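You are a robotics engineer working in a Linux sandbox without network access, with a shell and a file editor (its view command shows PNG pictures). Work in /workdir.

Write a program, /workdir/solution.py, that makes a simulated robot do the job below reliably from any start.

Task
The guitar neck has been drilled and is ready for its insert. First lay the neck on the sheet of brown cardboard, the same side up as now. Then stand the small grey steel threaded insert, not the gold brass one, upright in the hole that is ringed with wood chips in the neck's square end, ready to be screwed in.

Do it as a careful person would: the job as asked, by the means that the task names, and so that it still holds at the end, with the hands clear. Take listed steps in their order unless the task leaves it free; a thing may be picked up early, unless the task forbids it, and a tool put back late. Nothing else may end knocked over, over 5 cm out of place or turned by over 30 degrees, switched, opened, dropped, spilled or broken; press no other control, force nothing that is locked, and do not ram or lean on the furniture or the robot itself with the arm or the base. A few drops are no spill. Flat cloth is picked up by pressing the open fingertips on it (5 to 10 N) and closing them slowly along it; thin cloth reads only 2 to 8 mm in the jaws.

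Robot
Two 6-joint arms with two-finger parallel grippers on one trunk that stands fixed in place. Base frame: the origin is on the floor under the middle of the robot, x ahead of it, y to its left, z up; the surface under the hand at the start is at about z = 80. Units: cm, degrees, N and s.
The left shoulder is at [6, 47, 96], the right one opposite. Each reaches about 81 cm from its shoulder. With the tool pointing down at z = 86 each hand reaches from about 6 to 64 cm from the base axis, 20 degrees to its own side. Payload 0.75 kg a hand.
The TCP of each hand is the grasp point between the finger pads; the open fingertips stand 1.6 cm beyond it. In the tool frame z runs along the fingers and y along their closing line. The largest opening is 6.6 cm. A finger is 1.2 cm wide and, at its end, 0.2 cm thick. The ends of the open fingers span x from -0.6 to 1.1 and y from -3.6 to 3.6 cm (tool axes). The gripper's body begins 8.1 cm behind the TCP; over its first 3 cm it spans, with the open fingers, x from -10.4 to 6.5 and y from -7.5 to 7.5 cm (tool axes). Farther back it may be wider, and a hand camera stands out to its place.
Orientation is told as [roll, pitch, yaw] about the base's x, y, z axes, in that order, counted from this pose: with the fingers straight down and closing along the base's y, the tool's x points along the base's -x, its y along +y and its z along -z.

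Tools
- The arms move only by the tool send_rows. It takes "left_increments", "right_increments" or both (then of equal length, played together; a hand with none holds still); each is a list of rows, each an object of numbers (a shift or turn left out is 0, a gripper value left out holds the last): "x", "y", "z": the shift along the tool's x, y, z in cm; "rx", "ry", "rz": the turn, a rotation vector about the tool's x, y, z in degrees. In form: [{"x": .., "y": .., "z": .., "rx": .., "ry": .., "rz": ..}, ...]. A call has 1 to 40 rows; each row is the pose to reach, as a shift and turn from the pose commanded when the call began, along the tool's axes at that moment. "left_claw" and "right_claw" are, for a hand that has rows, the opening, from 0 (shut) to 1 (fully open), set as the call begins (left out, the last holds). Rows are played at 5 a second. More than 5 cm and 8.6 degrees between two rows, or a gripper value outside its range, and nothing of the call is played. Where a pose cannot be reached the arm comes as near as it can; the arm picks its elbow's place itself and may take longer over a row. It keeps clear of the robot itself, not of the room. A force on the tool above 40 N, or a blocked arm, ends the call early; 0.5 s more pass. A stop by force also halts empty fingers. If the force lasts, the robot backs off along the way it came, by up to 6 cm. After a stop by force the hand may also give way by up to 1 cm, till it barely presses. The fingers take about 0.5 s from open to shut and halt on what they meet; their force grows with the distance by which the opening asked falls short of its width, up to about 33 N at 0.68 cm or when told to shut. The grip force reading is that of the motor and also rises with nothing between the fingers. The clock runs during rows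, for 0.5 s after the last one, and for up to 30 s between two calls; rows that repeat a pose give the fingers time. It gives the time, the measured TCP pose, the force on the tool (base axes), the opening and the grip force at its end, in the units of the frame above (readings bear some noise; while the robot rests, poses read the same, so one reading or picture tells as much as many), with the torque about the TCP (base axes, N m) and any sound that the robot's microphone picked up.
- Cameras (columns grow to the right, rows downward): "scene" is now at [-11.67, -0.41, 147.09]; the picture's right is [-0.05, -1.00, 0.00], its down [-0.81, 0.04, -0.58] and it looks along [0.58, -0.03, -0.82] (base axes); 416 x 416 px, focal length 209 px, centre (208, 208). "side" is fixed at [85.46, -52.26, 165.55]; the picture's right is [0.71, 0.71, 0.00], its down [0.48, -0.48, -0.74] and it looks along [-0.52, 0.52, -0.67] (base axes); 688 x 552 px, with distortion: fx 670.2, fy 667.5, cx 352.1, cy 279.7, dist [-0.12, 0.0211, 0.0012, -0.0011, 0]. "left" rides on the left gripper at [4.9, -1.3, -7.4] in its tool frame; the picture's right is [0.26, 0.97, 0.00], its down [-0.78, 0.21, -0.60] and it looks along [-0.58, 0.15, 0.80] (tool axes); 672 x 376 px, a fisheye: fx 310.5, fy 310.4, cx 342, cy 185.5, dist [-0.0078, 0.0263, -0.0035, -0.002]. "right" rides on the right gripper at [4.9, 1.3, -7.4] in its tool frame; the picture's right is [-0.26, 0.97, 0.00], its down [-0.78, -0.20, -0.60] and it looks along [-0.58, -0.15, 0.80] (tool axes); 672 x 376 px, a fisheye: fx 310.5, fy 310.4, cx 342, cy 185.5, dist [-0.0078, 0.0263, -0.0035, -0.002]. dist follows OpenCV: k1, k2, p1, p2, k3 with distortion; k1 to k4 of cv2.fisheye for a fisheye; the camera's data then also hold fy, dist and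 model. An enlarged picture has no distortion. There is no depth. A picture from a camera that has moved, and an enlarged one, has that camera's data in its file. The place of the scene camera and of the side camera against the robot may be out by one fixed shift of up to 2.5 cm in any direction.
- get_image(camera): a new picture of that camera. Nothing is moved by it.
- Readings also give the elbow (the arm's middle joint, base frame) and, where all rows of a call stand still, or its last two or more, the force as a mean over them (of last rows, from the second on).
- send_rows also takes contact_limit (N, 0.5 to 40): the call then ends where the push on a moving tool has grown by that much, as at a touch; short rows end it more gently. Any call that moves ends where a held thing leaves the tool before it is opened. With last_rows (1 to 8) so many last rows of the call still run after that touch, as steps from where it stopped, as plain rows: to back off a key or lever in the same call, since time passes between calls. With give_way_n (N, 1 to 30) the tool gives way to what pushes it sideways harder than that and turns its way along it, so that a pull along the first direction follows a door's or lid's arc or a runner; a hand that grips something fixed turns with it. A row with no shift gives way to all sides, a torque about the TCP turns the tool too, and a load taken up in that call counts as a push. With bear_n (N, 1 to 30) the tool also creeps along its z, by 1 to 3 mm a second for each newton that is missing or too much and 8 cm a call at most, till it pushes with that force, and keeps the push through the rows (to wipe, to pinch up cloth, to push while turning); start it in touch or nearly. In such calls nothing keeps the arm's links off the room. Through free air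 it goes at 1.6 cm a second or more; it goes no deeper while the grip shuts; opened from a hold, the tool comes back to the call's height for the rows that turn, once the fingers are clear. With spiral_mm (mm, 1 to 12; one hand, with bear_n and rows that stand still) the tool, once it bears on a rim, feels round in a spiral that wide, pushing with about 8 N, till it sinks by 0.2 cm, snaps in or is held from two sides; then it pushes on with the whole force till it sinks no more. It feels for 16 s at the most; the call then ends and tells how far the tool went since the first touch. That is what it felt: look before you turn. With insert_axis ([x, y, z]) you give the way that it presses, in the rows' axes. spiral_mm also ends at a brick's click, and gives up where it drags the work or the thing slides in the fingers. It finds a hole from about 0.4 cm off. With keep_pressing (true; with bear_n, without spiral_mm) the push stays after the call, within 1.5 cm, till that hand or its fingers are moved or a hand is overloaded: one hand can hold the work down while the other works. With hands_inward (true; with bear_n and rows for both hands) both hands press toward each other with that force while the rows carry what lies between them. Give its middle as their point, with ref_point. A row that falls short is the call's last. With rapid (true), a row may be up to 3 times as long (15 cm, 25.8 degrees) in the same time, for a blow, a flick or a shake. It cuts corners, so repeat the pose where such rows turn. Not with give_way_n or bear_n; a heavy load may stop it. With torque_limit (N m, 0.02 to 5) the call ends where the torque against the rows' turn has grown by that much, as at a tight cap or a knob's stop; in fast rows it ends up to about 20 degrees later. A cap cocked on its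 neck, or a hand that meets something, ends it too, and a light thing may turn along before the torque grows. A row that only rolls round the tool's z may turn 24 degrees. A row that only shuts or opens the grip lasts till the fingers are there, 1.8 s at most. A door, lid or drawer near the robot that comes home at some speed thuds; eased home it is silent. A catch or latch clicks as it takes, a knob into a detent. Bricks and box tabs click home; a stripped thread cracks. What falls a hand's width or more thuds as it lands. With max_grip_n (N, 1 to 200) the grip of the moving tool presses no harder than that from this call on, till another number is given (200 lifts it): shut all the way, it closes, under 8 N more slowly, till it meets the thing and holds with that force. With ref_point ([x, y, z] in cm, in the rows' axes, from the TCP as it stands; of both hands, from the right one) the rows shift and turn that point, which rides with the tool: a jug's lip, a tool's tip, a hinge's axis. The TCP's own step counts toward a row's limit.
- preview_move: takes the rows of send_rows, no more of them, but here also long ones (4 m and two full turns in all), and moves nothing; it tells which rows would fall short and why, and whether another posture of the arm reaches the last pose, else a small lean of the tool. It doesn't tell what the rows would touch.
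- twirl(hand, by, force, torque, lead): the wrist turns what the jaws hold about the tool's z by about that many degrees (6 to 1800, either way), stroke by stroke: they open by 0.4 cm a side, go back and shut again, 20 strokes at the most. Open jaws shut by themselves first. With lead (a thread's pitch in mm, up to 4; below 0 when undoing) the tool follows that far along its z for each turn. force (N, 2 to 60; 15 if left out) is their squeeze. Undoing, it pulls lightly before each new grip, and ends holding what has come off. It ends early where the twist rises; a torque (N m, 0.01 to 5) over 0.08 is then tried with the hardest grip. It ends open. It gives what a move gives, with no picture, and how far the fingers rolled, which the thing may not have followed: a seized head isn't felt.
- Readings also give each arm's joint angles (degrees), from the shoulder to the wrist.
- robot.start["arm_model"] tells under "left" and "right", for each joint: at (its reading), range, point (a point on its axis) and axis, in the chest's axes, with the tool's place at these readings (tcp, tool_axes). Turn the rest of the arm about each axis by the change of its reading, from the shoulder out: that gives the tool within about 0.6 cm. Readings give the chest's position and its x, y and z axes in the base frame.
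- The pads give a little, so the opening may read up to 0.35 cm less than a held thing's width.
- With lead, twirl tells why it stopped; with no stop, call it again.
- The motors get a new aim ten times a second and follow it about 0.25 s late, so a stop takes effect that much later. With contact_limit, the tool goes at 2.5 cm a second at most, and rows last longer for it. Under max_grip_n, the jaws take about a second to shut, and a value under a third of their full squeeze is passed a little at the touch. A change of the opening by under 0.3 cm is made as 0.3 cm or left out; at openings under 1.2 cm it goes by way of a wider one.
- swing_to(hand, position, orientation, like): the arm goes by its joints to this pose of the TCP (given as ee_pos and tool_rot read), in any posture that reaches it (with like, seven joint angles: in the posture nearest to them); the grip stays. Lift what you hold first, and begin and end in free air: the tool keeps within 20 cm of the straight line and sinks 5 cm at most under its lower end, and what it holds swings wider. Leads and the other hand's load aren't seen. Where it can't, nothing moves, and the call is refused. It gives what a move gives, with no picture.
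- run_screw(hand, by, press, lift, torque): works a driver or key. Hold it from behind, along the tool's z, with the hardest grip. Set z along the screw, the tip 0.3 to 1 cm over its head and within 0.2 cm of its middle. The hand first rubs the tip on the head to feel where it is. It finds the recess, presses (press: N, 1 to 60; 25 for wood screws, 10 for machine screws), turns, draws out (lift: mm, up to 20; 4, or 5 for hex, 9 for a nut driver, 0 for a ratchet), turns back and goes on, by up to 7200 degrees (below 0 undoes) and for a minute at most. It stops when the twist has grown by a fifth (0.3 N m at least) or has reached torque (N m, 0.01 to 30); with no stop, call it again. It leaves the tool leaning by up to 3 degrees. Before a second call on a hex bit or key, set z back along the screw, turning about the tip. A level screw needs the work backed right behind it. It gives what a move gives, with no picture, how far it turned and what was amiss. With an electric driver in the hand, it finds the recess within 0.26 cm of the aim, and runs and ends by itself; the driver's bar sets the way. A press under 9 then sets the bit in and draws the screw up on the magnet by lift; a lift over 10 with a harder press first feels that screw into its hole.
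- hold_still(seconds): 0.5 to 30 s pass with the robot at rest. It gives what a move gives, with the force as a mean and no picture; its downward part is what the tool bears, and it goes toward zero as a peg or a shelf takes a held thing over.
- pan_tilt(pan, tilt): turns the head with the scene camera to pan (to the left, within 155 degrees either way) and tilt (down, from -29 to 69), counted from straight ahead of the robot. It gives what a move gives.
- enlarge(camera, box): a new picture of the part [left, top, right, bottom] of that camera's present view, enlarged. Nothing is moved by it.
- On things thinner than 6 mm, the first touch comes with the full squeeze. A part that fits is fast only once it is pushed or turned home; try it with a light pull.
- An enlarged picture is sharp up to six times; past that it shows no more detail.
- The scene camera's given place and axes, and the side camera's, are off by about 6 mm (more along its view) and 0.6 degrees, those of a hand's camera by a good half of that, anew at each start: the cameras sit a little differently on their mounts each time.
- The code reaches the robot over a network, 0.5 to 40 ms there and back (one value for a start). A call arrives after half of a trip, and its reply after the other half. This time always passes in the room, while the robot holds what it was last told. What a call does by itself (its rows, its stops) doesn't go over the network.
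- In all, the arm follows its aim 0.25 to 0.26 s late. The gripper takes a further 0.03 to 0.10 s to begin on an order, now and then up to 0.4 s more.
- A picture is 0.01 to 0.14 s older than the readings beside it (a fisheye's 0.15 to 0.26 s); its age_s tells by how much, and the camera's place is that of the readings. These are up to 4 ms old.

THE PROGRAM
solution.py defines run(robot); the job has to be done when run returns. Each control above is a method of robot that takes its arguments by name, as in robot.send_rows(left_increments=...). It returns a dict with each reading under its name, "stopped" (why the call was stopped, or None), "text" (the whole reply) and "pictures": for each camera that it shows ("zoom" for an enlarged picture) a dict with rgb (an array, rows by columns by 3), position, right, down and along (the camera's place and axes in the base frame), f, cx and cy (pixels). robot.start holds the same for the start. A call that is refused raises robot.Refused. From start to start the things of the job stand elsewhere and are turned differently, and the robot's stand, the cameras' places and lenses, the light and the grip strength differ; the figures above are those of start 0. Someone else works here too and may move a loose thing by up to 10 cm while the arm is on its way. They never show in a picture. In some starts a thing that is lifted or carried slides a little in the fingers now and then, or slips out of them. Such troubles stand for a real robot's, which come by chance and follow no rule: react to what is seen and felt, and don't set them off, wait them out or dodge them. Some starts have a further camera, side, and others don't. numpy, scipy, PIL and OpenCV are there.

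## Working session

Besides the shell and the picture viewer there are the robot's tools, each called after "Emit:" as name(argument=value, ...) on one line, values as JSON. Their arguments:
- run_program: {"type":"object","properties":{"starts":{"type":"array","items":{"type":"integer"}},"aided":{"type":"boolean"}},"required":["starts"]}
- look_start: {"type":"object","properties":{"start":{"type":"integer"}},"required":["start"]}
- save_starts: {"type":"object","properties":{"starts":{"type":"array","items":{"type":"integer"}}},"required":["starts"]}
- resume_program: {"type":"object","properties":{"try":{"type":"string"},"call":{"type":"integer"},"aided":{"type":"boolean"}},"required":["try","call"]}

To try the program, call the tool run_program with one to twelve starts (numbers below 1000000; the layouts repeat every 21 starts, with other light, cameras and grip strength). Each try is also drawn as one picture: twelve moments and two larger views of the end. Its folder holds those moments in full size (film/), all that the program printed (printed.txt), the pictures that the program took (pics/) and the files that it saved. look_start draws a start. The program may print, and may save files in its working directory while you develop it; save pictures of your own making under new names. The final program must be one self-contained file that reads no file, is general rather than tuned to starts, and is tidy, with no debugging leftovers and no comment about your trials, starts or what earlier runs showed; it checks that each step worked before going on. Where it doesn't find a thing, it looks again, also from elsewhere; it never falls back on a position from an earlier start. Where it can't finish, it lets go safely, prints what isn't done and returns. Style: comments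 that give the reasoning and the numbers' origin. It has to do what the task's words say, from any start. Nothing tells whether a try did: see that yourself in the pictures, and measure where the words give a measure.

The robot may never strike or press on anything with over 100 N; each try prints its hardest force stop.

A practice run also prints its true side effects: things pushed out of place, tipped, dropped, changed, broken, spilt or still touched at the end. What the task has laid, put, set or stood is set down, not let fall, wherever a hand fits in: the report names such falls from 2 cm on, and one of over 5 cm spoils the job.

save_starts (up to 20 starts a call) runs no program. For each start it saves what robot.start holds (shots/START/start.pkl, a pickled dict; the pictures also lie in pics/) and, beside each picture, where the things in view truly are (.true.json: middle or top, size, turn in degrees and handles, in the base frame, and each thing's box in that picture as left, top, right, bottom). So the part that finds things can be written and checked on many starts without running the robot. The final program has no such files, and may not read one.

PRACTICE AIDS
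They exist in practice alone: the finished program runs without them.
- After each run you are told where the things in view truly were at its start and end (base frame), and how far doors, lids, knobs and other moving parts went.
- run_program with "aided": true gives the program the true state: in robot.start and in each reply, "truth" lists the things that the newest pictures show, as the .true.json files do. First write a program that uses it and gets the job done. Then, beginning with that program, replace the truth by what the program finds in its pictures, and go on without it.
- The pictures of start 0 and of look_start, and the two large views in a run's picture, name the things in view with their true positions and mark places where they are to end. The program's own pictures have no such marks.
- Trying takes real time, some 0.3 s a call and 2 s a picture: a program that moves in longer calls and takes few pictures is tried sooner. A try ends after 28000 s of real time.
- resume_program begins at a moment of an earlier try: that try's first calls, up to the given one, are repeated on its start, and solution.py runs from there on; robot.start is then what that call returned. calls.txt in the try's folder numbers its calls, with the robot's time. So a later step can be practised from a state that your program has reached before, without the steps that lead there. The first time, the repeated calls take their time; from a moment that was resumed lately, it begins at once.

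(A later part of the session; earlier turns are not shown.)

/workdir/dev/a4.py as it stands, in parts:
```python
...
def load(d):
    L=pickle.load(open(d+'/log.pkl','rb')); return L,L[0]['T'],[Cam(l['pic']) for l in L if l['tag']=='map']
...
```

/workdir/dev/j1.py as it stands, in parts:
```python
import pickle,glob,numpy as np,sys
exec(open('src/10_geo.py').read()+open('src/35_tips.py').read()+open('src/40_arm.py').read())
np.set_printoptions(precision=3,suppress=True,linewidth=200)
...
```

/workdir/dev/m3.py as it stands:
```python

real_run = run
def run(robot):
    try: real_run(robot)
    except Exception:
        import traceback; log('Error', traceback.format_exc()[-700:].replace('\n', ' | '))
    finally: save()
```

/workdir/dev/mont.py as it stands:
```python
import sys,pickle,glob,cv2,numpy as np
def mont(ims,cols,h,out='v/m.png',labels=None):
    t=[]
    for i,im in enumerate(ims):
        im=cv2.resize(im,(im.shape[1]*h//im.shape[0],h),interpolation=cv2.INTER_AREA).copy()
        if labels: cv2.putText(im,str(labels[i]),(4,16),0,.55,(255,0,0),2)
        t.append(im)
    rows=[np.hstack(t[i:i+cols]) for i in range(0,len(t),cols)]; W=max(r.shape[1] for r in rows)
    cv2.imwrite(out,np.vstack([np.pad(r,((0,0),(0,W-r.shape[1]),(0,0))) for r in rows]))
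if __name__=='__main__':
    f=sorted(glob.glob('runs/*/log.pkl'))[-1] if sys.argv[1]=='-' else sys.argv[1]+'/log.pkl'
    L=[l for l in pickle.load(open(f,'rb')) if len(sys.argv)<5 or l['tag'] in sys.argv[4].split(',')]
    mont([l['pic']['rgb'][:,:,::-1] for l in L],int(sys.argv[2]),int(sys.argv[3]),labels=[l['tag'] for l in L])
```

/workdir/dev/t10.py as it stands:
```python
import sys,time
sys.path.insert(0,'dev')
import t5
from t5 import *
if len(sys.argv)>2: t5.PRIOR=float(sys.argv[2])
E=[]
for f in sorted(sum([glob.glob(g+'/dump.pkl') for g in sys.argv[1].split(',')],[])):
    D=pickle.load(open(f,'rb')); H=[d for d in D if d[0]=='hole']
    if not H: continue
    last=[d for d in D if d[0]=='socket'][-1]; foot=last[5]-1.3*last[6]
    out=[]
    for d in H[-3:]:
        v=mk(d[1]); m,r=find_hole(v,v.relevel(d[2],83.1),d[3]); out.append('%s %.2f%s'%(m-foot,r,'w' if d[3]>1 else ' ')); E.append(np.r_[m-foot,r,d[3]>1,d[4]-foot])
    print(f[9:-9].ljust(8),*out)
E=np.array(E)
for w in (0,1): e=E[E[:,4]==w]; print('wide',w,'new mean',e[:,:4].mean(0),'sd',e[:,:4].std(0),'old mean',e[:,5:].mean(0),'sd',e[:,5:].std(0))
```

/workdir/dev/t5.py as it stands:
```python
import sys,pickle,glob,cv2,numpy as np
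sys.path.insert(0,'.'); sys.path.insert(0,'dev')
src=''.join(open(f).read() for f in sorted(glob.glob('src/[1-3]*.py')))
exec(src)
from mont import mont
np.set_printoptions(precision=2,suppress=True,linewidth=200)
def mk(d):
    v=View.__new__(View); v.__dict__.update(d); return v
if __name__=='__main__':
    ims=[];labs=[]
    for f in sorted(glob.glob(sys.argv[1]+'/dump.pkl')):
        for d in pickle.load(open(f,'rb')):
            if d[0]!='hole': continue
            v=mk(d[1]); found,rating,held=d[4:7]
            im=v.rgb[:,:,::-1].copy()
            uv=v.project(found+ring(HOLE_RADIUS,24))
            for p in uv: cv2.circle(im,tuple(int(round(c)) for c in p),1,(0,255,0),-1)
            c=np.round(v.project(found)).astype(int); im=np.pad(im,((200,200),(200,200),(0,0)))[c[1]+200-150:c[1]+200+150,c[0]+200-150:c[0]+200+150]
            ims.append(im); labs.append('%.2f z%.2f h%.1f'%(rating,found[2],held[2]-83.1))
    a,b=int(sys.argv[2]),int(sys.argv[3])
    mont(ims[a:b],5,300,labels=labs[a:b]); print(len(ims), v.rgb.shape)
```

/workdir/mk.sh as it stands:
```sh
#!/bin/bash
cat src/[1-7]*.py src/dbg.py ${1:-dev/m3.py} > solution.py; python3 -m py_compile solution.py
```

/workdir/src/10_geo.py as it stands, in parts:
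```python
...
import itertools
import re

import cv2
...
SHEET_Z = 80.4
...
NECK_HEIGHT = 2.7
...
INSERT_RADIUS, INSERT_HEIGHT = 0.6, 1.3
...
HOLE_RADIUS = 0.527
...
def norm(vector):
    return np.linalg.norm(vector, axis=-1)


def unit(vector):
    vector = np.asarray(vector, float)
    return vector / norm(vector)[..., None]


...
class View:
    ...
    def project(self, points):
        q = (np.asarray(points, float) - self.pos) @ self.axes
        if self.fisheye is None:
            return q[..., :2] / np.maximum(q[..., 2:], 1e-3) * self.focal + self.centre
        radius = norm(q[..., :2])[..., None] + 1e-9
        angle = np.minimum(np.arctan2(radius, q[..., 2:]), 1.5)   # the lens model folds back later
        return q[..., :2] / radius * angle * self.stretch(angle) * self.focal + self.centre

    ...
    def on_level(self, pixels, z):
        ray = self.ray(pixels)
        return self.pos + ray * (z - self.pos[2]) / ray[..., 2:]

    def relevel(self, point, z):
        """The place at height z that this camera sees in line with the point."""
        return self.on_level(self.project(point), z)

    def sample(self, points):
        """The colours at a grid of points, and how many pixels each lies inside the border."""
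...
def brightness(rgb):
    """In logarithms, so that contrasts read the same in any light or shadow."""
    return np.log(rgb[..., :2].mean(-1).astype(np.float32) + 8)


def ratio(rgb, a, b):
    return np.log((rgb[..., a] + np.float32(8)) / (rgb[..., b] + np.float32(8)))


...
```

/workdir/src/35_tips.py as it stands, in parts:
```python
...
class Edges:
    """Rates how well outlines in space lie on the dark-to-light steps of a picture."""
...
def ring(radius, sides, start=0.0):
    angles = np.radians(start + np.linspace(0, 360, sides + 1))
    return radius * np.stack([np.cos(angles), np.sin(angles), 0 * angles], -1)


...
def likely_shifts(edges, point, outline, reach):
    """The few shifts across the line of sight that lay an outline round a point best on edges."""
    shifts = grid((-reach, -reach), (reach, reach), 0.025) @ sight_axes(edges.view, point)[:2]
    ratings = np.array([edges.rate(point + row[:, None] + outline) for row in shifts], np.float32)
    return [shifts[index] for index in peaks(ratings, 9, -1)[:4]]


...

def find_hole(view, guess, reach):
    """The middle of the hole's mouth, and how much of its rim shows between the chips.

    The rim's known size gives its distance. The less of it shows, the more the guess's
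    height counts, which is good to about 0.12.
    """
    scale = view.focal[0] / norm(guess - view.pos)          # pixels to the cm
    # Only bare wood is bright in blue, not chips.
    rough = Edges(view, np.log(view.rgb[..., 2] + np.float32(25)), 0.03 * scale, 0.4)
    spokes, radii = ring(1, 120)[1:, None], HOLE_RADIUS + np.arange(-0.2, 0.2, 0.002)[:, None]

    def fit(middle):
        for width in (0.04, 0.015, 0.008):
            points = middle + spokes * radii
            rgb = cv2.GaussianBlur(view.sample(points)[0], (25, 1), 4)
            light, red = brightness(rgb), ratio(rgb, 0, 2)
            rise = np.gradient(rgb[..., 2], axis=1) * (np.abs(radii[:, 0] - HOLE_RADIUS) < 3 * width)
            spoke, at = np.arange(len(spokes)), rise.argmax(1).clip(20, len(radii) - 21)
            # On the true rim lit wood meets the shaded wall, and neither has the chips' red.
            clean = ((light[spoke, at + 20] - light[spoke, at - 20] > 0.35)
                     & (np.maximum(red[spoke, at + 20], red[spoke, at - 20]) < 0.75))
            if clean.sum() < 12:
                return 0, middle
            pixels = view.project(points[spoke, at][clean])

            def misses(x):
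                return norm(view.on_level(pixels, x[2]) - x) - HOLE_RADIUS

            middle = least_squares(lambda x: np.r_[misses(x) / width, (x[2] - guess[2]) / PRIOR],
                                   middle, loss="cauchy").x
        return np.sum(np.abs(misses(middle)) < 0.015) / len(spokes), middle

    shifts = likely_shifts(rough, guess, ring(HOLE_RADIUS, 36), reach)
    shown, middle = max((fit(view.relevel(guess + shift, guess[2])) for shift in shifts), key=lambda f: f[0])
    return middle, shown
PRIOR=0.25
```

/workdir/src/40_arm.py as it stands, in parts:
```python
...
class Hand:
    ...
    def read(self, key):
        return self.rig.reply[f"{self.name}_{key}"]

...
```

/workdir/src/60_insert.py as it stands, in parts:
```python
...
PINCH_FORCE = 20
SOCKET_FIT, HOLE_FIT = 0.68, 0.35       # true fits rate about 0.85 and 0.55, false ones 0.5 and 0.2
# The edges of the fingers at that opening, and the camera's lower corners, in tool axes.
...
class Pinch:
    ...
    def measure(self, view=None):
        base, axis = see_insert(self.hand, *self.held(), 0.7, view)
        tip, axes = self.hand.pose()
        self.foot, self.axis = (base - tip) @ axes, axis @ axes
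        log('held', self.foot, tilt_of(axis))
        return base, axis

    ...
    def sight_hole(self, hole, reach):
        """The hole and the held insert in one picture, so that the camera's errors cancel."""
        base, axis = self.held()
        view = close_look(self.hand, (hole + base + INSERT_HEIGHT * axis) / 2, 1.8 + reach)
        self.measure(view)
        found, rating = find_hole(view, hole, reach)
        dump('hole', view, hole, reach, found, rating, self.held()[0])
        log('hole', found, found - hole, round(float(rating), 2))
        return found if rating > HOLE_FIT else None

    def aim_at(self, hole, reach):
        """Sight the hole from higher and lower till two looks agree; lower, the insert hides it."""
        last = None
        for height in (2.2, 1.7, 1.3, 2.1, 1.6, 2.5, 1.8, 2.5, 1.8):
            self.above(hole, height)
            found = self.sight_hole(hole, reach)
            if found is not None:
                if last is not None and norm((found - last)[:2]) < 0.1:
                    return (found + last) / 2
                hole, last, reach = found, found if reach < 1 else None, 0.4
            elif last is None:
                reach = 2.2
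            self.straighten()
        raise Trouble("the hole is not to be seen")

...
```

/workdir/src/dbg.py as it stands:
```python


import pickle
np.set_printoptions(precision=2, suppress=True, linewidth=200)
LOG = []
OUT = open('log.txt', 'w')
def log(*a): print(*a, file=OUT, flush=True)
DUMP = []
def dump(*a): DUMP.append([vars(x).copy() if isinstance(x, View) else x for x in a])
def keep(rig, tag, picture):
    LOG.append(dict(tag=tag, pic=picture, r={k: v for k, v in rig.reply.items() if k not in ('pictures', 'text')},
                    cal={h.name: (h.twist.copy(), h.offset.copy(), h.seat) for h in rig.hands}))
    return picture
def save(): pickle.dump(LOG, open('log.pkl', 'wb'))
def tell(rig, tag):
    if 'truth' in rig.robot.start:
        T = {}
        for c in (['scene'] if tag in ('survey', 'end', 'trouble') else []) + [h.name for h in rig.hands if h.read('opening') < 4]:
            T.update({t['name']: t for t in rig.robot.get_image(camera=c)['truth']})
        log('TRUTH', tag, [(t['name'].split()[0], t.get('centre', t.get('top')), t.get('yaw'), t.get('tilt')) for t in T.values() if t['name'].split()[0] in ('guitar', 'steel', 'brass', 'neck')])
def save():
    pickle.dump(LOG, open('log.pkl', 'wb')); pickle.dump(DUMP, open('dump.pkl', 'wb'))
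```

```bash
cd /workdir; ls runs | tail -30; python3 dev/t10.py 'runs/02[6-9]*,runs/03*' 2>&1 | tail -30; python3 dev/t5.py 'runs/030_start[14][65]' 0 15
```

```text
025_start11
025_start13
025_start2
025_start5
025_start7
025_start8
025_start9
026_start11
027_start32
028_start0
028_start1
028_start10
028_start13
028_start14
028_start2
028_start5
028_start7
028_start8
028_start9
029_start2
030_start15
030_start16
030_start17
030_start18
030_start19
030_start20
030_start23
030_start33
030_start44
030_start45
start11  [-0.25  0.11  0.03] 0.54  [-0.08  0.01  0.01] 0.57  [-0.07  0.01  0.01] 0.56 
start32  [ 0.07  0.06 -0.04] 0.46w [ 0.05  0.05 -0.01] 0.42  [ 0.06  0.05 -0.  ] 0.41 
start0   [ 0.06 -0.01 -0.  ] 0.41w [0.07 0.   0.03] 0.38  [0.08 0.01 0.05] 0.28 
start1   [0.02 0.06 0.  ] 0.47w [-0.01  0.03  0.01] 0.45  [-0.01 -0.01  0.01] 0.41 
start10  [-0.2   0.13  0.04] 0.42  [-0.05  0.01  0.09] 0.42  [-0.06  0.05  0.03] 0.43 
start13  [ 0.03  0.01 -0.01] 0.43w [-0.08  0.05  0.07] 0.39  [-0.08  0.06  0.14] 0.38 
start14  [ 0.04 -0.01  0.02] 0.21w [-0.03 -0.01  0.04] 0.19  [ 0.04 -0.04 -0.04] 0.21 
start5   [0.1  0.   0.07] 0.35  [ 0.03 -0.05  0.12] 0.36  [ 0.04 -0.05  0.09] 0.37 
start7   [ 0.1  -0.01  0.02] 0.49w [ 0.12 -0.01  0.07] 0.46  [ 0.12 -0.02 -0.02] 0.26 
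start8   [0.02 0.01 0.03] 0.39w [-0.03  0.02  0.05] 0.38  [-0.06  0.02  0.04] 0.21 
start9   [0.03 0.   0.04] 0.36w [0.   0.03 0.03] 0.39  [0.01 0.06 0.06] 0.21 
start2   [-0.08 -0.04  0.14] 0.57  [-0.05 -0.1   0.13] 0.59  [-0.06 -0.12  0.08] 0.56 
start15  [-0.03  0.02  0.03] 0.38w [-0.08  0.05  0.03] 0.36  [-0.07  0.07  0.04] 0.12 
start16  [ 0.06 -0.17  0.14] 0.00  [-0.07 -0.07  0.14] 0.00  [-0.2  -0.04  0.14] 0.00 
start17  [-0.02  0.06  0.04] 0.47w [-0.03  0.05  0.07] 0.44  [-0.03  0.02  0.05] 0.44 
start18  [-0.1  -0.05  0.02] 0.38w [-0.12 -0.04 -0.01] 0.38  [-0.04 -0.02 -0.05] 0.41 
start19  [0.04 0.08 0.02] 0.47w [-0.02  0.07  0.05] 0.49  [-0.05  0.07  0.06] 0.51 
start20  [ 0.01 -0.03  0.01] 0.42w [-0.06 -0.01  0.08] 0.40  [-0.1  -0.02  0.03] 0.43 
start23  [ 0.01 -0.06  0.07] 0.38w [ 0.01 -0.05  0.08] 0.46  [ 0.02 -0.04  0.03] 0.41 
start33  [ 0.   -0.04  0.04] 0.47w [-0.01 -0.02  0.05] 0.51  [-0.04 -0.05 -0.01] 0.53 
start44  [0.04 0.01 0.08] 0.39  [0.   0.   0.04] 0.38  [ 0.   -0.02  0.08] 0.37 
start45  [-0.21  0.08  0.2 ] 0.00w [-0.24  0.09  0.2 ] 0.00  [-0.25  0.12  0.2 ] 0.00 
wide 0 new mean [-0.03  0.01  0.06  0.36] sd [0.09 0.06 0.05 0.16] old mean [-0.03 -0.    0.06] sd [0.1  0.06 0.11]
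wide 1 new mean [0.   0.01 0.03 0.39] sd [0.07 0.04 0.05 0.12] old mean [ 0.08  0.   -0.06] sd [0.08 0.04 0.07]
26 (672, 672, 3)
```

View /workdir/v/m.png

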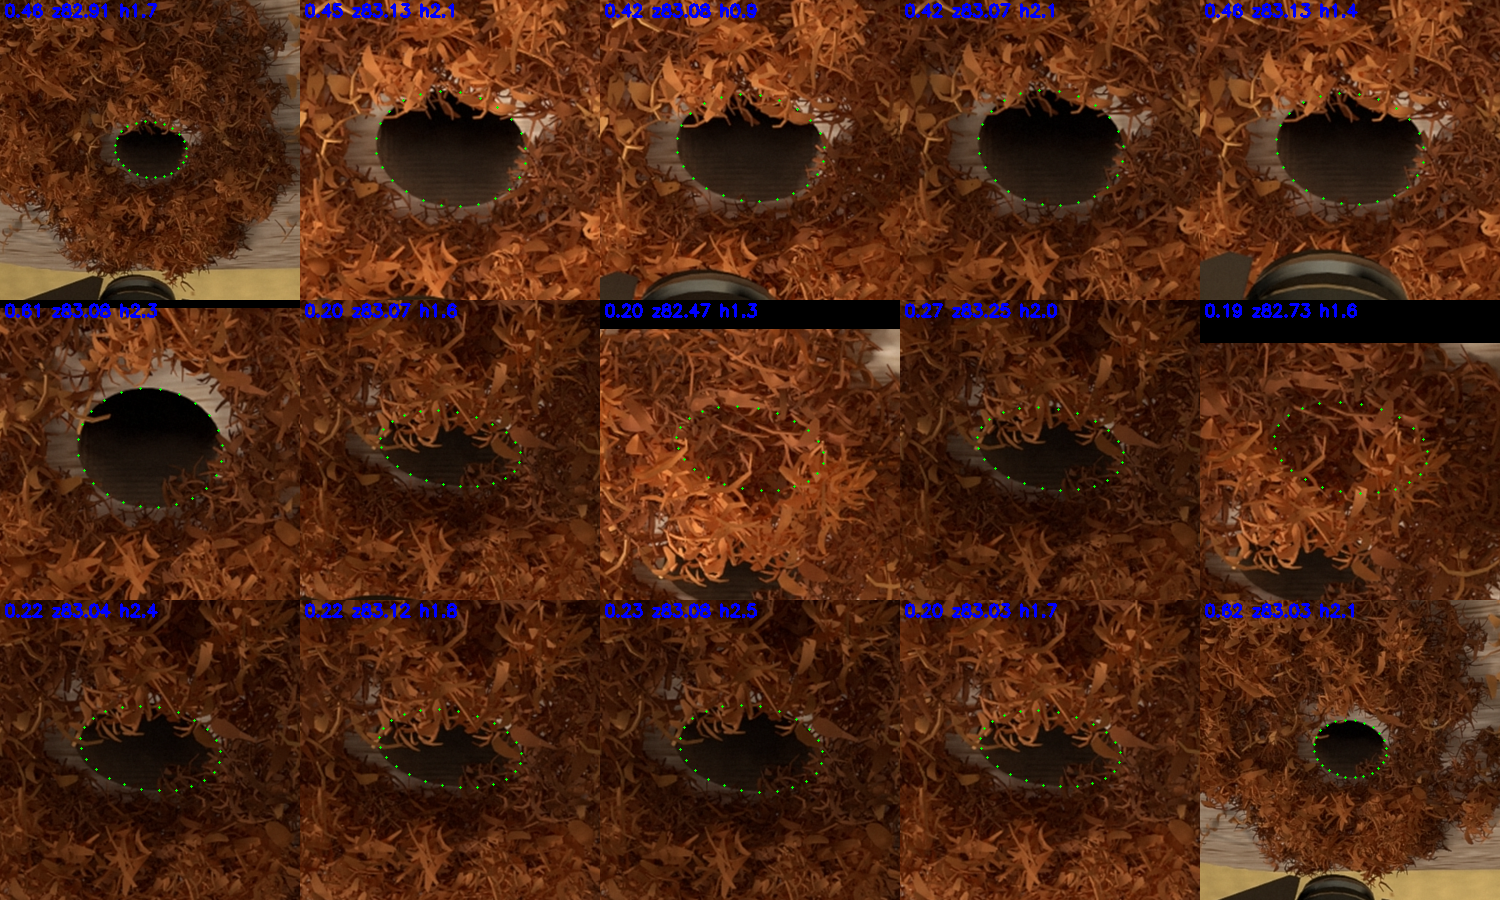

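```bash
cd /workdir; cat > dev/t11.py <<'EOF'
import sys
sys.path.insert(0,'dev')
from t5 import *
ims=[];labs=[]
for f in sorted(sum([glob.glob(g+'/dump.pkl') for g in sys.argv[1].split(',')],[])):
    H=[d for d in pickle.load(open(f,'rb')) if d[0]=='hole']
    if not H: continue
    d=H[-2]; v=mk(d[1]); found=d[4]
    out=v.sample((found+ring(HOLE_RADIUS+0.04,120))[None])[0][0]; ins=v.sample((found+ring(HOLE_RADIUS-0.04,120))[None])[0][0]
    chips=v.sample(found+np.array([ring(r,120) for r in (0.9,1.0,1.1,1.2)]))[0].reshape(-1,3)
    print(f[5:-9],'out R/B',np.percentile(ratio(out,0,2),[10,25,50]),'R/G',np.percentile(ratio(out,0,1),[10,25,50]),'chips',np.median(ratio(chips,0,2)).round(2),np.median(ratio(chips,0,1)).round(2),'step',np.percentile(brightness(out)-brightness(ins),[50,75,90]))
    if any(k in f for k in sys.argv[2].split(',')):
        im=v.rgb[:,:,::-1].copy(); c=np.round(v.project(found)).astype(int); im=np.pad(im,((200,200),(200,200),(0,0)))[c[1]+200-130:c[1]+200+130,c[0]+200-130:c[0]+200+130]
        ims.append(im); labs.append(f[9:-9])
mont(ims,4,350,labels=labs)
EOF
python3 dev/t11.py 'runs/02[6-9]*,runs/03*' 'start16,start45,start14,start44'
```

```text
026_start11 out R/B [0.32 0.36 0.45] R/G [0.16 0.18 0.23] chips 1.22 0.61 step [0.65 0.75 1.1 ]
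027_start32 out R/B [0.46 0.49 0.6 ] R/G [0.23 0.25 0.31] chips 1.42 0.7 step [0.56 0.98 1.67]
028_start0 out R/B [0.33 0.38 0.64] R/G [0.16 0.19 0.35] chips 1.25 0.62 step [0.57 2.09 2.56]
028_start1 out R/B [0.42 0.48 0.67] R/G [0.24 0.27 0.37] chips 1.43 0.73 step [0.48 0.63 1.09]
028_start10 out R/B [0.37 0.44 0.56] R/G [0.18 0.21 0.28] chips 1.26 0.61 step [0.6  0.71 1.14]
028_start13 out R/B [0.37 0.4  0.54] R/G [0.16 0.19 0.25] chips 1.32 0.63 step [0.54 0.71 1.17]
028_start14 out R/B [0.52 0.57 0.73] R/G [0.26 0.29 0.38] chips 1.55 0.77 step [0.58 0.94 1.9 ]
028_start5 out R/B [0.41 0.48 1.04] R/G [0.22 0.26 0.52] chips 1.58 0.76 step [0.49 0.67 0.85]
028_start7 out R/B [0.44 0.53 0.71] R/G [0.25 0.3  0.37] chips 1.45 0.74 step [0.51 0.71 0.9 ]
028_start8 out R/B [0.48 0.53 0.73] R/G [0.27 0.3  0.4 ] chips 1.4 0.71 step [0.45 0.63 0.82]
028_start9 out R/B [0.51 0.54 0.84] R/G [0.26 0.29 0.45] chips 1.41 0.7 step [0.39 0.63 0.83]
029_start2 out R/B [0.29 0.34 0.42] R/G [0.14 0.15 0.21] chips 1.31 0.63 step [0.71 0.98 1.75]
030_start15 out R/B [0.36 0.49 0.67] R/G [0.16 0.26 0.36] chips 1.4 0.69 step [0.6  1.96 2.62]
030_start16 out R/B [0.59 0.62 0.78] R/G [0.3  0.32 0.41] chips 1.57 0.78 step [0.49 0.61 0.73]
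030_start17 out R/B [0.31 0.33 0.64] R/G [0.13 0.15 0.33] chips 1.36 0.64 step [0.53 0.7  0.85]
030_start18 out R/B [0.34 0.36 0.93] R/G [0.17 0.18 0.51] chips 1.36 0.66 step [0.41 0.72 0.82]
030_start19 out R/B [0.4  0.47 0.59] R/G [0.21 0.25 0.31] chips 1.41 0.71 step [0.61 0.73 1.53]
030_start20 out R/B [0.45 0.51 0.64] R/G [0.24 0.26 0.32] chips 1.39 0.68 step [0.58 0.75 1.64]
030_start23 out R/B [0.32 0.34 0.64] R/G [0.14 0.15 0.32] chips 1.43 0.67 step [0.55 0.7  0.94]
030_start33 out R/B [0.39 0.45 0.59] R/G [0.18 0.21 0.28] chips 1.36 0.65 step [0.52 0.7  1.17]
030_start44 out R/B [0.24 0.32 1.06] R/G [0.1  0.15 0.5 ] chips 1.22 0.6 step [0.22 0.48 0.81]
030_start45 out R/B [0.64 0.67 0.77] R/G [0.32 0.34 0.4 ] chips 1.63 0.79 step [0.38 0.58 0.78]
```

View /workdir/v/m.png

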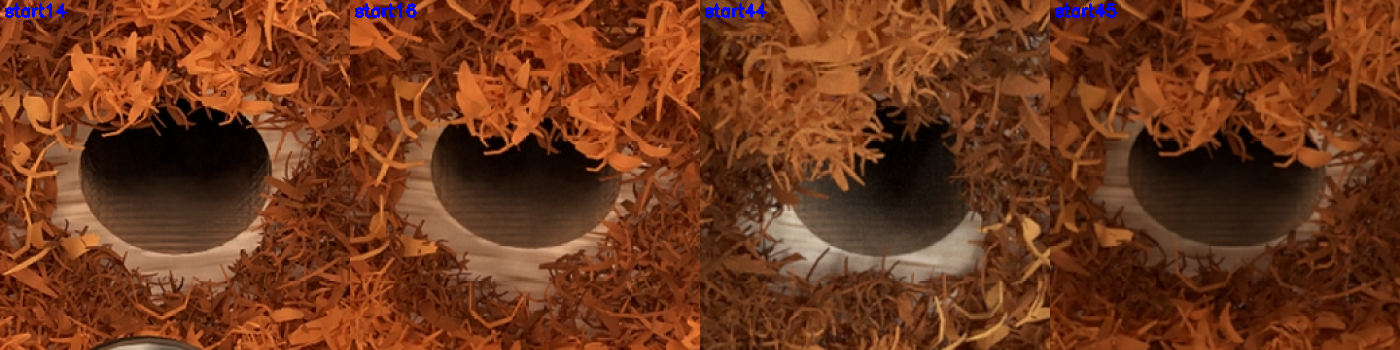

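```bash
cd /workdir; python3 - <<'EOF'
p='src/35_tips.py'; s=open(p).read()
i=s.index('def find_hole')
s=s[:i]+'''def find_hole(view, guess, reach):
    """The middle of the hole's mouth, and what part of its rim shows between the chips.

    The rim's known size gives its distance; the less of it shows, the more the guess's
    height counts.
    """
    scale = view.focal[0] / norm(guess - view.pos)          # pixels to the cm
    # Only bare wood is bright in blue, not chips.
    rough = Edges(view, np.log(view.rgb[..., 2] + np.float32(25)), 0.03 * scale, 0.4)
    # In red against blue, wood reads about 0.5 and chips 0.9 more; warm light raises both.
    too_red = max(0.75, np.percentile(ratio(view.rgb, 0, 2), 80) - 0.55)
    spokes, radii = ring(1, 120)[1:, None], HOLE_RADIUS + np.arange(-0.2, 0.2, 0.002)[:, None]

    def fit(middle):
        for width in (0.04, 0.015, 0.008):
            points = middle + spokes * radii
            rgb = cv2.GaussianBlur(view.sample(points)[0], (25, 1), 4)
            light, red = brightness(rgb), ratio(rgb, 0, 2)
            rise = np.gradient(rgb[..., 2], axis=1) * (np.abs(radii[:, 0] - HOLE_RADIUS) < 3 * width)
            spoke, at = np.arange(len(spokes)), rise.argmax(1).clip(20, len(radii) - 21)
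            # On the true rim lit wood meets the shaded wall, and neither has the chips' red.
            clean = ((light[spoke, at + 20] - light[spoke, at - 20] > 0.3)
                     & (np.maximum(red[spoke, at + 20], red[spoke, at - 20]) < too_red))
            if clean.sum() < 12:
                return 0, middle
            pixels = view.project(points[spoke, at][clean])

            def misses(x):
                return norm(view.on_level(pixels, x[2]) - x) - HOLE_RADIUS

            # The guess's height is good to about 0.25.
            middle = least_squares(lambda x: np.r_[misses(x) / width, (x[2] - guess[2]) / 0.25],
                                   middle, loss="cauchy").x
        return np.sum(np.abs(misses(middle)) < 0.015) / len(spokes), middle

    shifts = likely_shifts(rough, guess, ring(HOLE_RADIUS, 36), reach)
    shown, middle = max((fit(view.relevel(guess + shift, guess[2])) for shift in shifts), key=lambda f: f[0])
    return middle, shown
'''
open(p,'w').write(s)
EOF
python3 dev/t10.py 'runs/02[6-9]*,runs/03*' 2>&1 | tail -30
cat > dev/t12.py <<'EOF'
import sys
sys.path.insert(0,'dev')
from t5 import *
rng=np.random.default_rng(0)
F=[];T=[]
for f in sorted(sum([glob.glob(g+'/dump.pkl') for g in sys.argv[1].split(',')],[])):
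    H=[d for d in pickle.load(open(f,'rb')) if d[0]=='hole']
    row=[]
    for d in H[:12]:
        v=mk(d[1]); m,r=find_hole(v,v.relevel(d[2],83.1),d[3]); row.append('%.2f/%.2f'%(r,d[5]))
    for d in H[:2]:
        v=mk(d[1])
        for a in range(0,360,90):
            g=v.relevel(d[4]+ring(1.3,4,a+20)[0],83.1); m,r=find_hole(v,g,0.4); F.append(r)
    print(f[9:-9],*row)
print('false',np.sort(F)[-12:])
EOF
python3 dev/t12.py 'runs/02[6-9]*,runs/03*'
```

```text
start11  [-0.25  0.11  0.03] 0.54  [-0.08  0.01  0.01] 0.57  [-0.08  0.01  0.01] 0.57 
start32  [ 0.07  0.06 -0.03] 0.46w [ 0.05  0.05 -0.01] 0.49  [0.05 0.06 0.  ] 0.45 
start0   [ 0.06 -0.01 -0.  ] 0.41w [0.07 0.   0.03] 0.39  [0.09 0.   0.04] 0.29 
start1   [0.02 0.06 0.  ] 0.47w [-0.    0.03  0.01] 0.47  [-0.01 -0.01  0.01] 0.45 
start10  [-0.2   0.13  0.03] 0.46  [-0.06  0.01  0.09] 0.47  [-0.06  0.05  0.02] 0.47 
start13  [ 0.03  0.01 -0.01] 0.43w [-0.07  0.05  0.06] 0.41  [-0.07  0.06  0.13] 0.38 
start14  [ 0.04 -0.01  0.02] 0.23w [ 0.   -0.01 -0.01] 0.55  [ 0.01 -0.03 -0.01] 0.53 
start5   [ 0.07 -0.01  0.09] 0.42  [ 0.07 -0.04  0.09] 0.46  [ 0.07 -0.04  0.05] 0.45 
start7   [ 0.1  -0.01  0.02] 0.49w [ 0.12 -0.01  0.06] 0.53  [ 0.1  -0.02  0.  ] 0.49 
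start8   [0.02 0.01 0.03] 0.42w [-0.03  0.02  0.05] 0.42  [-0.02  0.01  0.  ] 0.41 
start9   [0.02 0.   0.04] 0.40w [-0.    0.03  0.03] 0.44  [-0.    0.06  0.07] 0.38 
start2   [-0.08 -0.04  0.14] 0.57  [-0.05 -0.1   0.13] 0.61  [-0.06 -0.12  0.08] 0.57 
start15  [-0.03  0.02  0.03] 0.39w [-0.07  0.05  0.03] 0.45  [-0.05  0.07  0.03] 0.42 
start16  [ 0.09 -0.15  0.1 ] 0.49  [-0.02 -0.06  0.06] 0.54  [-0.05 -0.07  0.01] 0.54 
start17  [-0.02  0.06  0.04] 0.47w [-0.04  0.05  0.08] 0.47  [-0.03  0.02  0.04] 0.45 
start18  [-0.1  -0.05  0.02] 0.38w [-0.13 -0.04 -0.  ] 0.40  [-0.06 -0.03 -0.02] 0.39 
start19  [0.04 0.08 0.02] 0.47w [-0.02  0.07  0.05] 0.54  [-0.05  0.07  0.06] 0.56 
start20  [ 0.   -0.03  0.  ] 0.41w [-0.05 -0.01  0.07] 0.48  [-0.1  -0.02  0.03] 0.50 
start23  [ 0.01 -0.06  0.07] 0.38w [ 0.01 -0.05  0.09] 0.48  [ 0.02 -0.04  0.03] 0.44 
start33  [-0.   -0.04  0.04] 0.47w [-0.01 -0.02  0.06] 0.53  [-0.04 -0.05 -0.01] 0.53 
start44  [0.04 0.01 0.08] 0.40  [0.01 0.   0.04] 0.38  [ 0.   -0.02  0.08] 0.38 
start45  [-0.21  0.08  0.2 ] 0.00w [-0.06  0.06  0.06] 0.47  [-0.07  0.09  0.07] 0.42 
wide 0 new mean [-0.02  0.    0.05  0.47] sd [0.07 0.06 0.04 0.07] old mean [-0.03 -0.    0.06] sd [0.1  0.06 0.11]
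wide 1 new mean [0.   0.01 0.03 0.39] sd [0.07 0.04 0.05 0.12] old mean [ 0.08  0.   -0.06] sd [0.08 0.04 0.07]
start11 0.49/0.50 0.54/0.35 0.48/0.31 0.53/0.38 0.49/0.34 0.56/0.48 0.53/0.35 0.53/0.52 0.48/0.49 0.61/0.50 0.57/0.51 0.62/0.58
start32 0.46/0.62 0.49/0.53 0.45/0.50
start0 0.41/0.46 0.39/0.47 0.29/0.48
start1 0.47/0.55 0.47/0.49 0.45/0.39
start10 0.51/0.54 0.50/0.47 0.46/0.44 0.47/0.51 0.47/0.50
start13 0.43/0.51 0.41/0.52 0.38/0.49
start14 0.23/0.60 0.55/0.57 0.53/0.57
start2
start5 0.35/0.42 0.42/0.37 0.38/0.32 0.42/0.38 0.46/0.45 0.45/0.43
start7 0.49/0.44 0.53/0.44 0.49/0.48
start8 0.42/0.44 0.42/0.38 0.41/0.39
start9 0.40/0.44 0.44/0.43 0.38/0.37
start2 0.57/0.61 0.57/0.62 0.57/0.59 0.61/0.62 0.57/0.60
start15 0.27/0.46 0.37/0.45 0.39/0.42 0.42/0.42 0.38/0.46 0.61/0.61 0.22/0.20 0.17/0.20 0.19/0.27 0.19/0.19 0.23/0.22 0.20/0.22
start16 0.00/0.28 0.00/0.38 0.47/0.45 0.49/0.43 0.54/0.44 0.54/0.42
start17 0.47/0.48 0.47/0.46 0.45/0.45
start18 0.38/0.36 0.39/0.32 0.22/0.33 0.39/0.42 0.40/0.35 0.38/0.40 0.40/0.38 0.39/0.36
start19 0.47/0.48 0.54/0.51 0.56/0.53
start20 0.41/0.57 0.48/0.49 0.50/0.50
start23 0.38/0.49 0.48/0.48 0.44/0.48
start33 0.47/0.47 0.53/0.53 0.53/0.53
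start44 0.38/0.39 0.38/0.35 0.22/0.19 0.39/0.38 0.38/0.33 0.40/0.35 0.39/0.37 0.40/0.35 0.40/0.34 0.40/0.38 0.38/0.30 0.39/0.32
start45 0.00/0.41 0.47/0.41 0.42/0.39
false [0.1  0.1  0.1  0.12 0.12 0.12 0.12 0.13 0.13 0.13 0.31 0.36]
```

```bash
cd /workdir; python3 - <<'EOF'
p='src/35_tips.py'; s=open(p).read()
s=s.replace('''    # In red against blue, wood reads about 0.5 and chips 0.9 more; warm light raises both.
    too_red = max(0.75, np.percentile(ratio(view.rgb, 0, 2), 80) - 0.55)
''','')
s=s.replace('''    def fit(middle):
        for width''','''    def fit(middle):
        # In red against blue, wood reads about 0.5 and chips 0.9 more; warm light raises both.
        chips = view.sample(middle + spokes * (radii + HOLE_RADIUS))[0]
        too_red = max(0.75, np.median(ratio(chips, 0, 2)) - 0.5)
        for width''')
open(p,'w').write(s)
p='dev/t12.py'; s=open(p).read()
s=s.replace("F.append(r)","F.append(r)\n            if r>0.15: print('   false',r,m-d[4],d[6]-d[4])")
open(p,'w').write(s)
EOF
python3 dev/t10.py 'runs/02[6-9]*,runs/03*' 2>&1 | tail -2;  python3 dev/t12.py 'runs/02[6-9]*,runs/03*' | cut -c1-110
```

```text
wide 0 new mean [-0.02  0.    0.05  0.47] sd [0.07 0.06 0.04 0.07] old mean [-0.03 -0.    0.06] sd [0.1  0.06 0.11]
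wide 1 new mean [0.02 0.01 0.02 0.5 ] sd [0.05 0.04 0.03 0.06] old mean [ 0.08  0.   -0.06] sd [0.08 0.04 0.07]
start11 0.51/0.50 0.54/0.35 0.48/0.31 0.53/0.38 0.49/0.34 0.55/0.48 0.54/0.35 0.53/0.52 0.49/0.49 0.59/0.50 0.
start32 0.56/0.62 0.49/0.53 0.45/0.50
start0 0.41/0.46 0.39/0.47 0.29/0.48
start1 0.57/0.55 0.47/0.49 0.45/0.39
start10 0.57/0.54 0.50/0.47 0.46/0.44 0.46/0.51 0.47/0.50
start13 0.47/0.51 0.41/0.52 0.38/0.49
start14 0.59/0.60 0.54/0.57 0.49/0.57
start2
start5 0.46/0.42 0.42/0.37 0.38/0.32 0.42/0.38 0.47/0.45 0.47/0.43
start7 0.53/0.44 0.53/0.44 0.51/0.48
start8 0.43/0.44 0.42/0.38 0.42/0.39
start9 0.42/0.44 0.42/0.43 0.38/0.37
start2 0.60/0.61 0.60/0.62 0.57/0.59 0.61/0.62 0.59/0.60
start15 0.41/0.46 0.38/0.45 0.39/0.42 0.45/0.42 0.37/0.46 0.62/0.61 0.21/0.20 0.17/0.20 0.18/0.27 0.19/0.19 0.
start16 0.00/0.28 0.44/0.38 0.47/0.45 0.48/0.43 0.53/0.44 0.54/0.42
   false 0.15833333333333333 [0.85 0.26 0.29] [0.14 0.14 1.54]
start17 0.50/0.48 0.49/0.46 0.46/0.45
   false 0.31666666666666665 [ 1.71  1.12 -0.22] [0.23 0.24 1.55]
start18 0.41/0.36 0.39/0.32 0.22/0.33 0.41/0.42 0.41/0.35 0.41/0.40 0.40/0.38 0.39/0.36
start19 0.55/0.48 0.55/0.51 0.56/0.53
start20 0.58/0.57 0.50/0.49 0.51/0.50
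start23 0.48/0.49 0.49/0.48 0.46/0.48
start33 0.51/0.47 0.55/0.53 0.53/0.53
   false 0.35833333333333334 [1.19 0.41 0.6 ] [0.05 0.02 1.76]
start44 0.39/0.39 0.38/0.35 0.22/0.19 0.39/0.38 0.38/0.33 0.40/0.35 0.39/0.37 0.40/0.35 0.40/0.34 0.40/0.38 0.
start45 0.48/0.41 0.47/0.41 0.42/0.39
false [0.1  0.11 0.12 0.12 0.12 0.12 0.12 0.13 0.13 0.16 0.32 0.36]
```

```bash
cd /workdir; python3 - <<'EOF'
p='src/60_insert.py'; s=open(p).read()
s=s.replace("SOCKET_FIT, HOLE_FIT = 0.68, 0.35       # true fits rate about 0.85 and 0.55, false ones 0.5 and 0.2",
"SOCKET_FIT, HOLE_FIT = 0.68, 0.2        # true fits rate about 0.85 and 0.45, false ones 0.5 and 0.1")
s=s.replace('''        self.measure(view)
        found, rating = find_hole(view, hole, reach)
''','''        base, axis = self.measure(view)
        found, rating = find_hole(view, view.relevel(hole, SHEET_Z + NECK_HEIGHT), reach)
''')
s=s.replace('''        return found if rating > HOLE_FIT else None
''','''        # The insert's own outline is round too.
        middle = base + INSERT_HEIGHT / 2 * axis
        apart = norm(np.cross(middle - view.pos, unit(found - view.pos)))
        log('apart', apart)
        return found if rating > HOLE_FIT and apart > INSERT_RADIUS else None
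''')
s=s.replace("for height in (2.2, 1.7, 1.3, 2.1, 1.6, 2.5, 1.8, 2.5, 1.8):","for height in (2.2, 1.7, 2.1, 1.6, 2.5, 1.8, 2.5, 1.8):")
open(p,'w').write(s)
p='src/10_geo.py'; s=open(p).read()
s=s.replace("import re\n","")
open(p,'w').write(s)
EOF
./mk.sh
```

```text
(no output)
```

Emit:
run_program(starts=[44], aided=true)

```text
start 44: the program ran to its end; ended at 144 s after 103 calls; force stops 0; side effects: none; picture: runs/031_start44/film.png
truly, at the start (base frame, cm): guitar neck middle [23.9, 39.6, 81.3], turned 89.0 degrees; cardboard sheet middle [55.6, 5.2, 80.2], turned 92.0 degrees; steel threaded insert middle [46.9, -4.1, 81.0], turned 92.0 degrees; neck heel hole top [23.7, 13.3, 80.9], turned 89.0 degrees; brass threaded insert middle [46.6, 5.9, 81.0], turned 92.0 degrees; left bench drawer middle [42.2, 45.0, 67.8], slid to 0.0 (shut 0.0, open 34.0); black neck bolt middle [35.0, 65.0, 83.6], turned -90.0 degrees; mahogany trial block middle [35.0, 65.0, 81.4], turned -90.0 degrees
truly, at the end (base frame, cm): guitar neck middle [55.0, 10.1, 81.7], turned 92.0 degrees; cardboard sheet middle [55.6, 5.2, 80.2], turned 92.0 degrees; steel threaded insert middle [55.9, -16.3, 83.7], turned 77.0 degrees; neck heel hole top [56.0, -16.2, 81.3], turned 92.0 degrees; black neck bolt middle [35.0, 65.0, 83.6], turned -90.0 degrees; mahogany trial block middle [35.0, 65.0, 81.4], turned -90.0 degrees; plywood board middle [62.6, -55.1, 97.8], turned -90.0 degrees; drill press switch middle [56.6, -54.3, 133.2], turned to -25.0 degrees (shut -25.0, open 25.0); grip mat middle [63.5, -56.5, 97.2], its own corners [[50.2, -36.0, 97.2], [50.2, -76.1, 97.2], [71.0, -77.4, 97.2], [80.0, -36.0, 97.2]], 100% lying open; drill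 chuck middle [65.0, -55.0, 118.1], turned to 0.0 degrees (shut 0.0, open 360.0); long hex key middle [48.3, 70.0, 81.0], turned -90.0 degrees; drill press table middle [64.5, -55.6, 95.4], slid to 0.0 (shut 0.0, open 4.0); quill lock lever middle [63.9, -47.5, 128.0], turned to 70.0 degrees (shut 0.0, open 70.0); drill quill middle [65.0, -55.0, 128.9], slid to 0.0 (shut 0.0, open 6.0); vise jaw middle [20.8, 83.0, 85.8], slid to 8.0 (shut 0.0, open 9.0); left bench drawer middle [42.2, 45.0, 67.8], slid to 0.0 (shut 0.0, open 34.0)
truly, parts that move: left bench drawer slides from 0 (shut) to 340 (open) mm: 0 at the start, 0 to 0 on the way, 0 at the end; vise jaw slides from 0 (shut) to 90 (open) mm: 80 at the start, 80 to 80 on the way, 80 at the end; drill chuck turns from 0 (shut) to 360 (open) degrees: 0 at the start, 0 to 0 on the way, 0 at the end; drill press table slides from 0 (shut) to 40 (open) mm: 0 at the start, 0 to 0 on the way, 0 at the end; quill lock lever turns from 0 (shut) to 70 (open) degrees: 70 at the start, 70 to 70 on the way, 70 at the end; drill quill slides from 0 (shut) to 60 (open) mm: 0 at the start, 0 to 0 on the way, 0 at the end; drill press switch turns from -25 (shut) to 25 (open) degrees: -25 at the start, -25 to -25 on the way, -25 at the end; vise handle turns from 0 (shut) to 8100 (open) degrees: 7200 at the start, 7200 to 7200 on the way, 7200 at the end
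```

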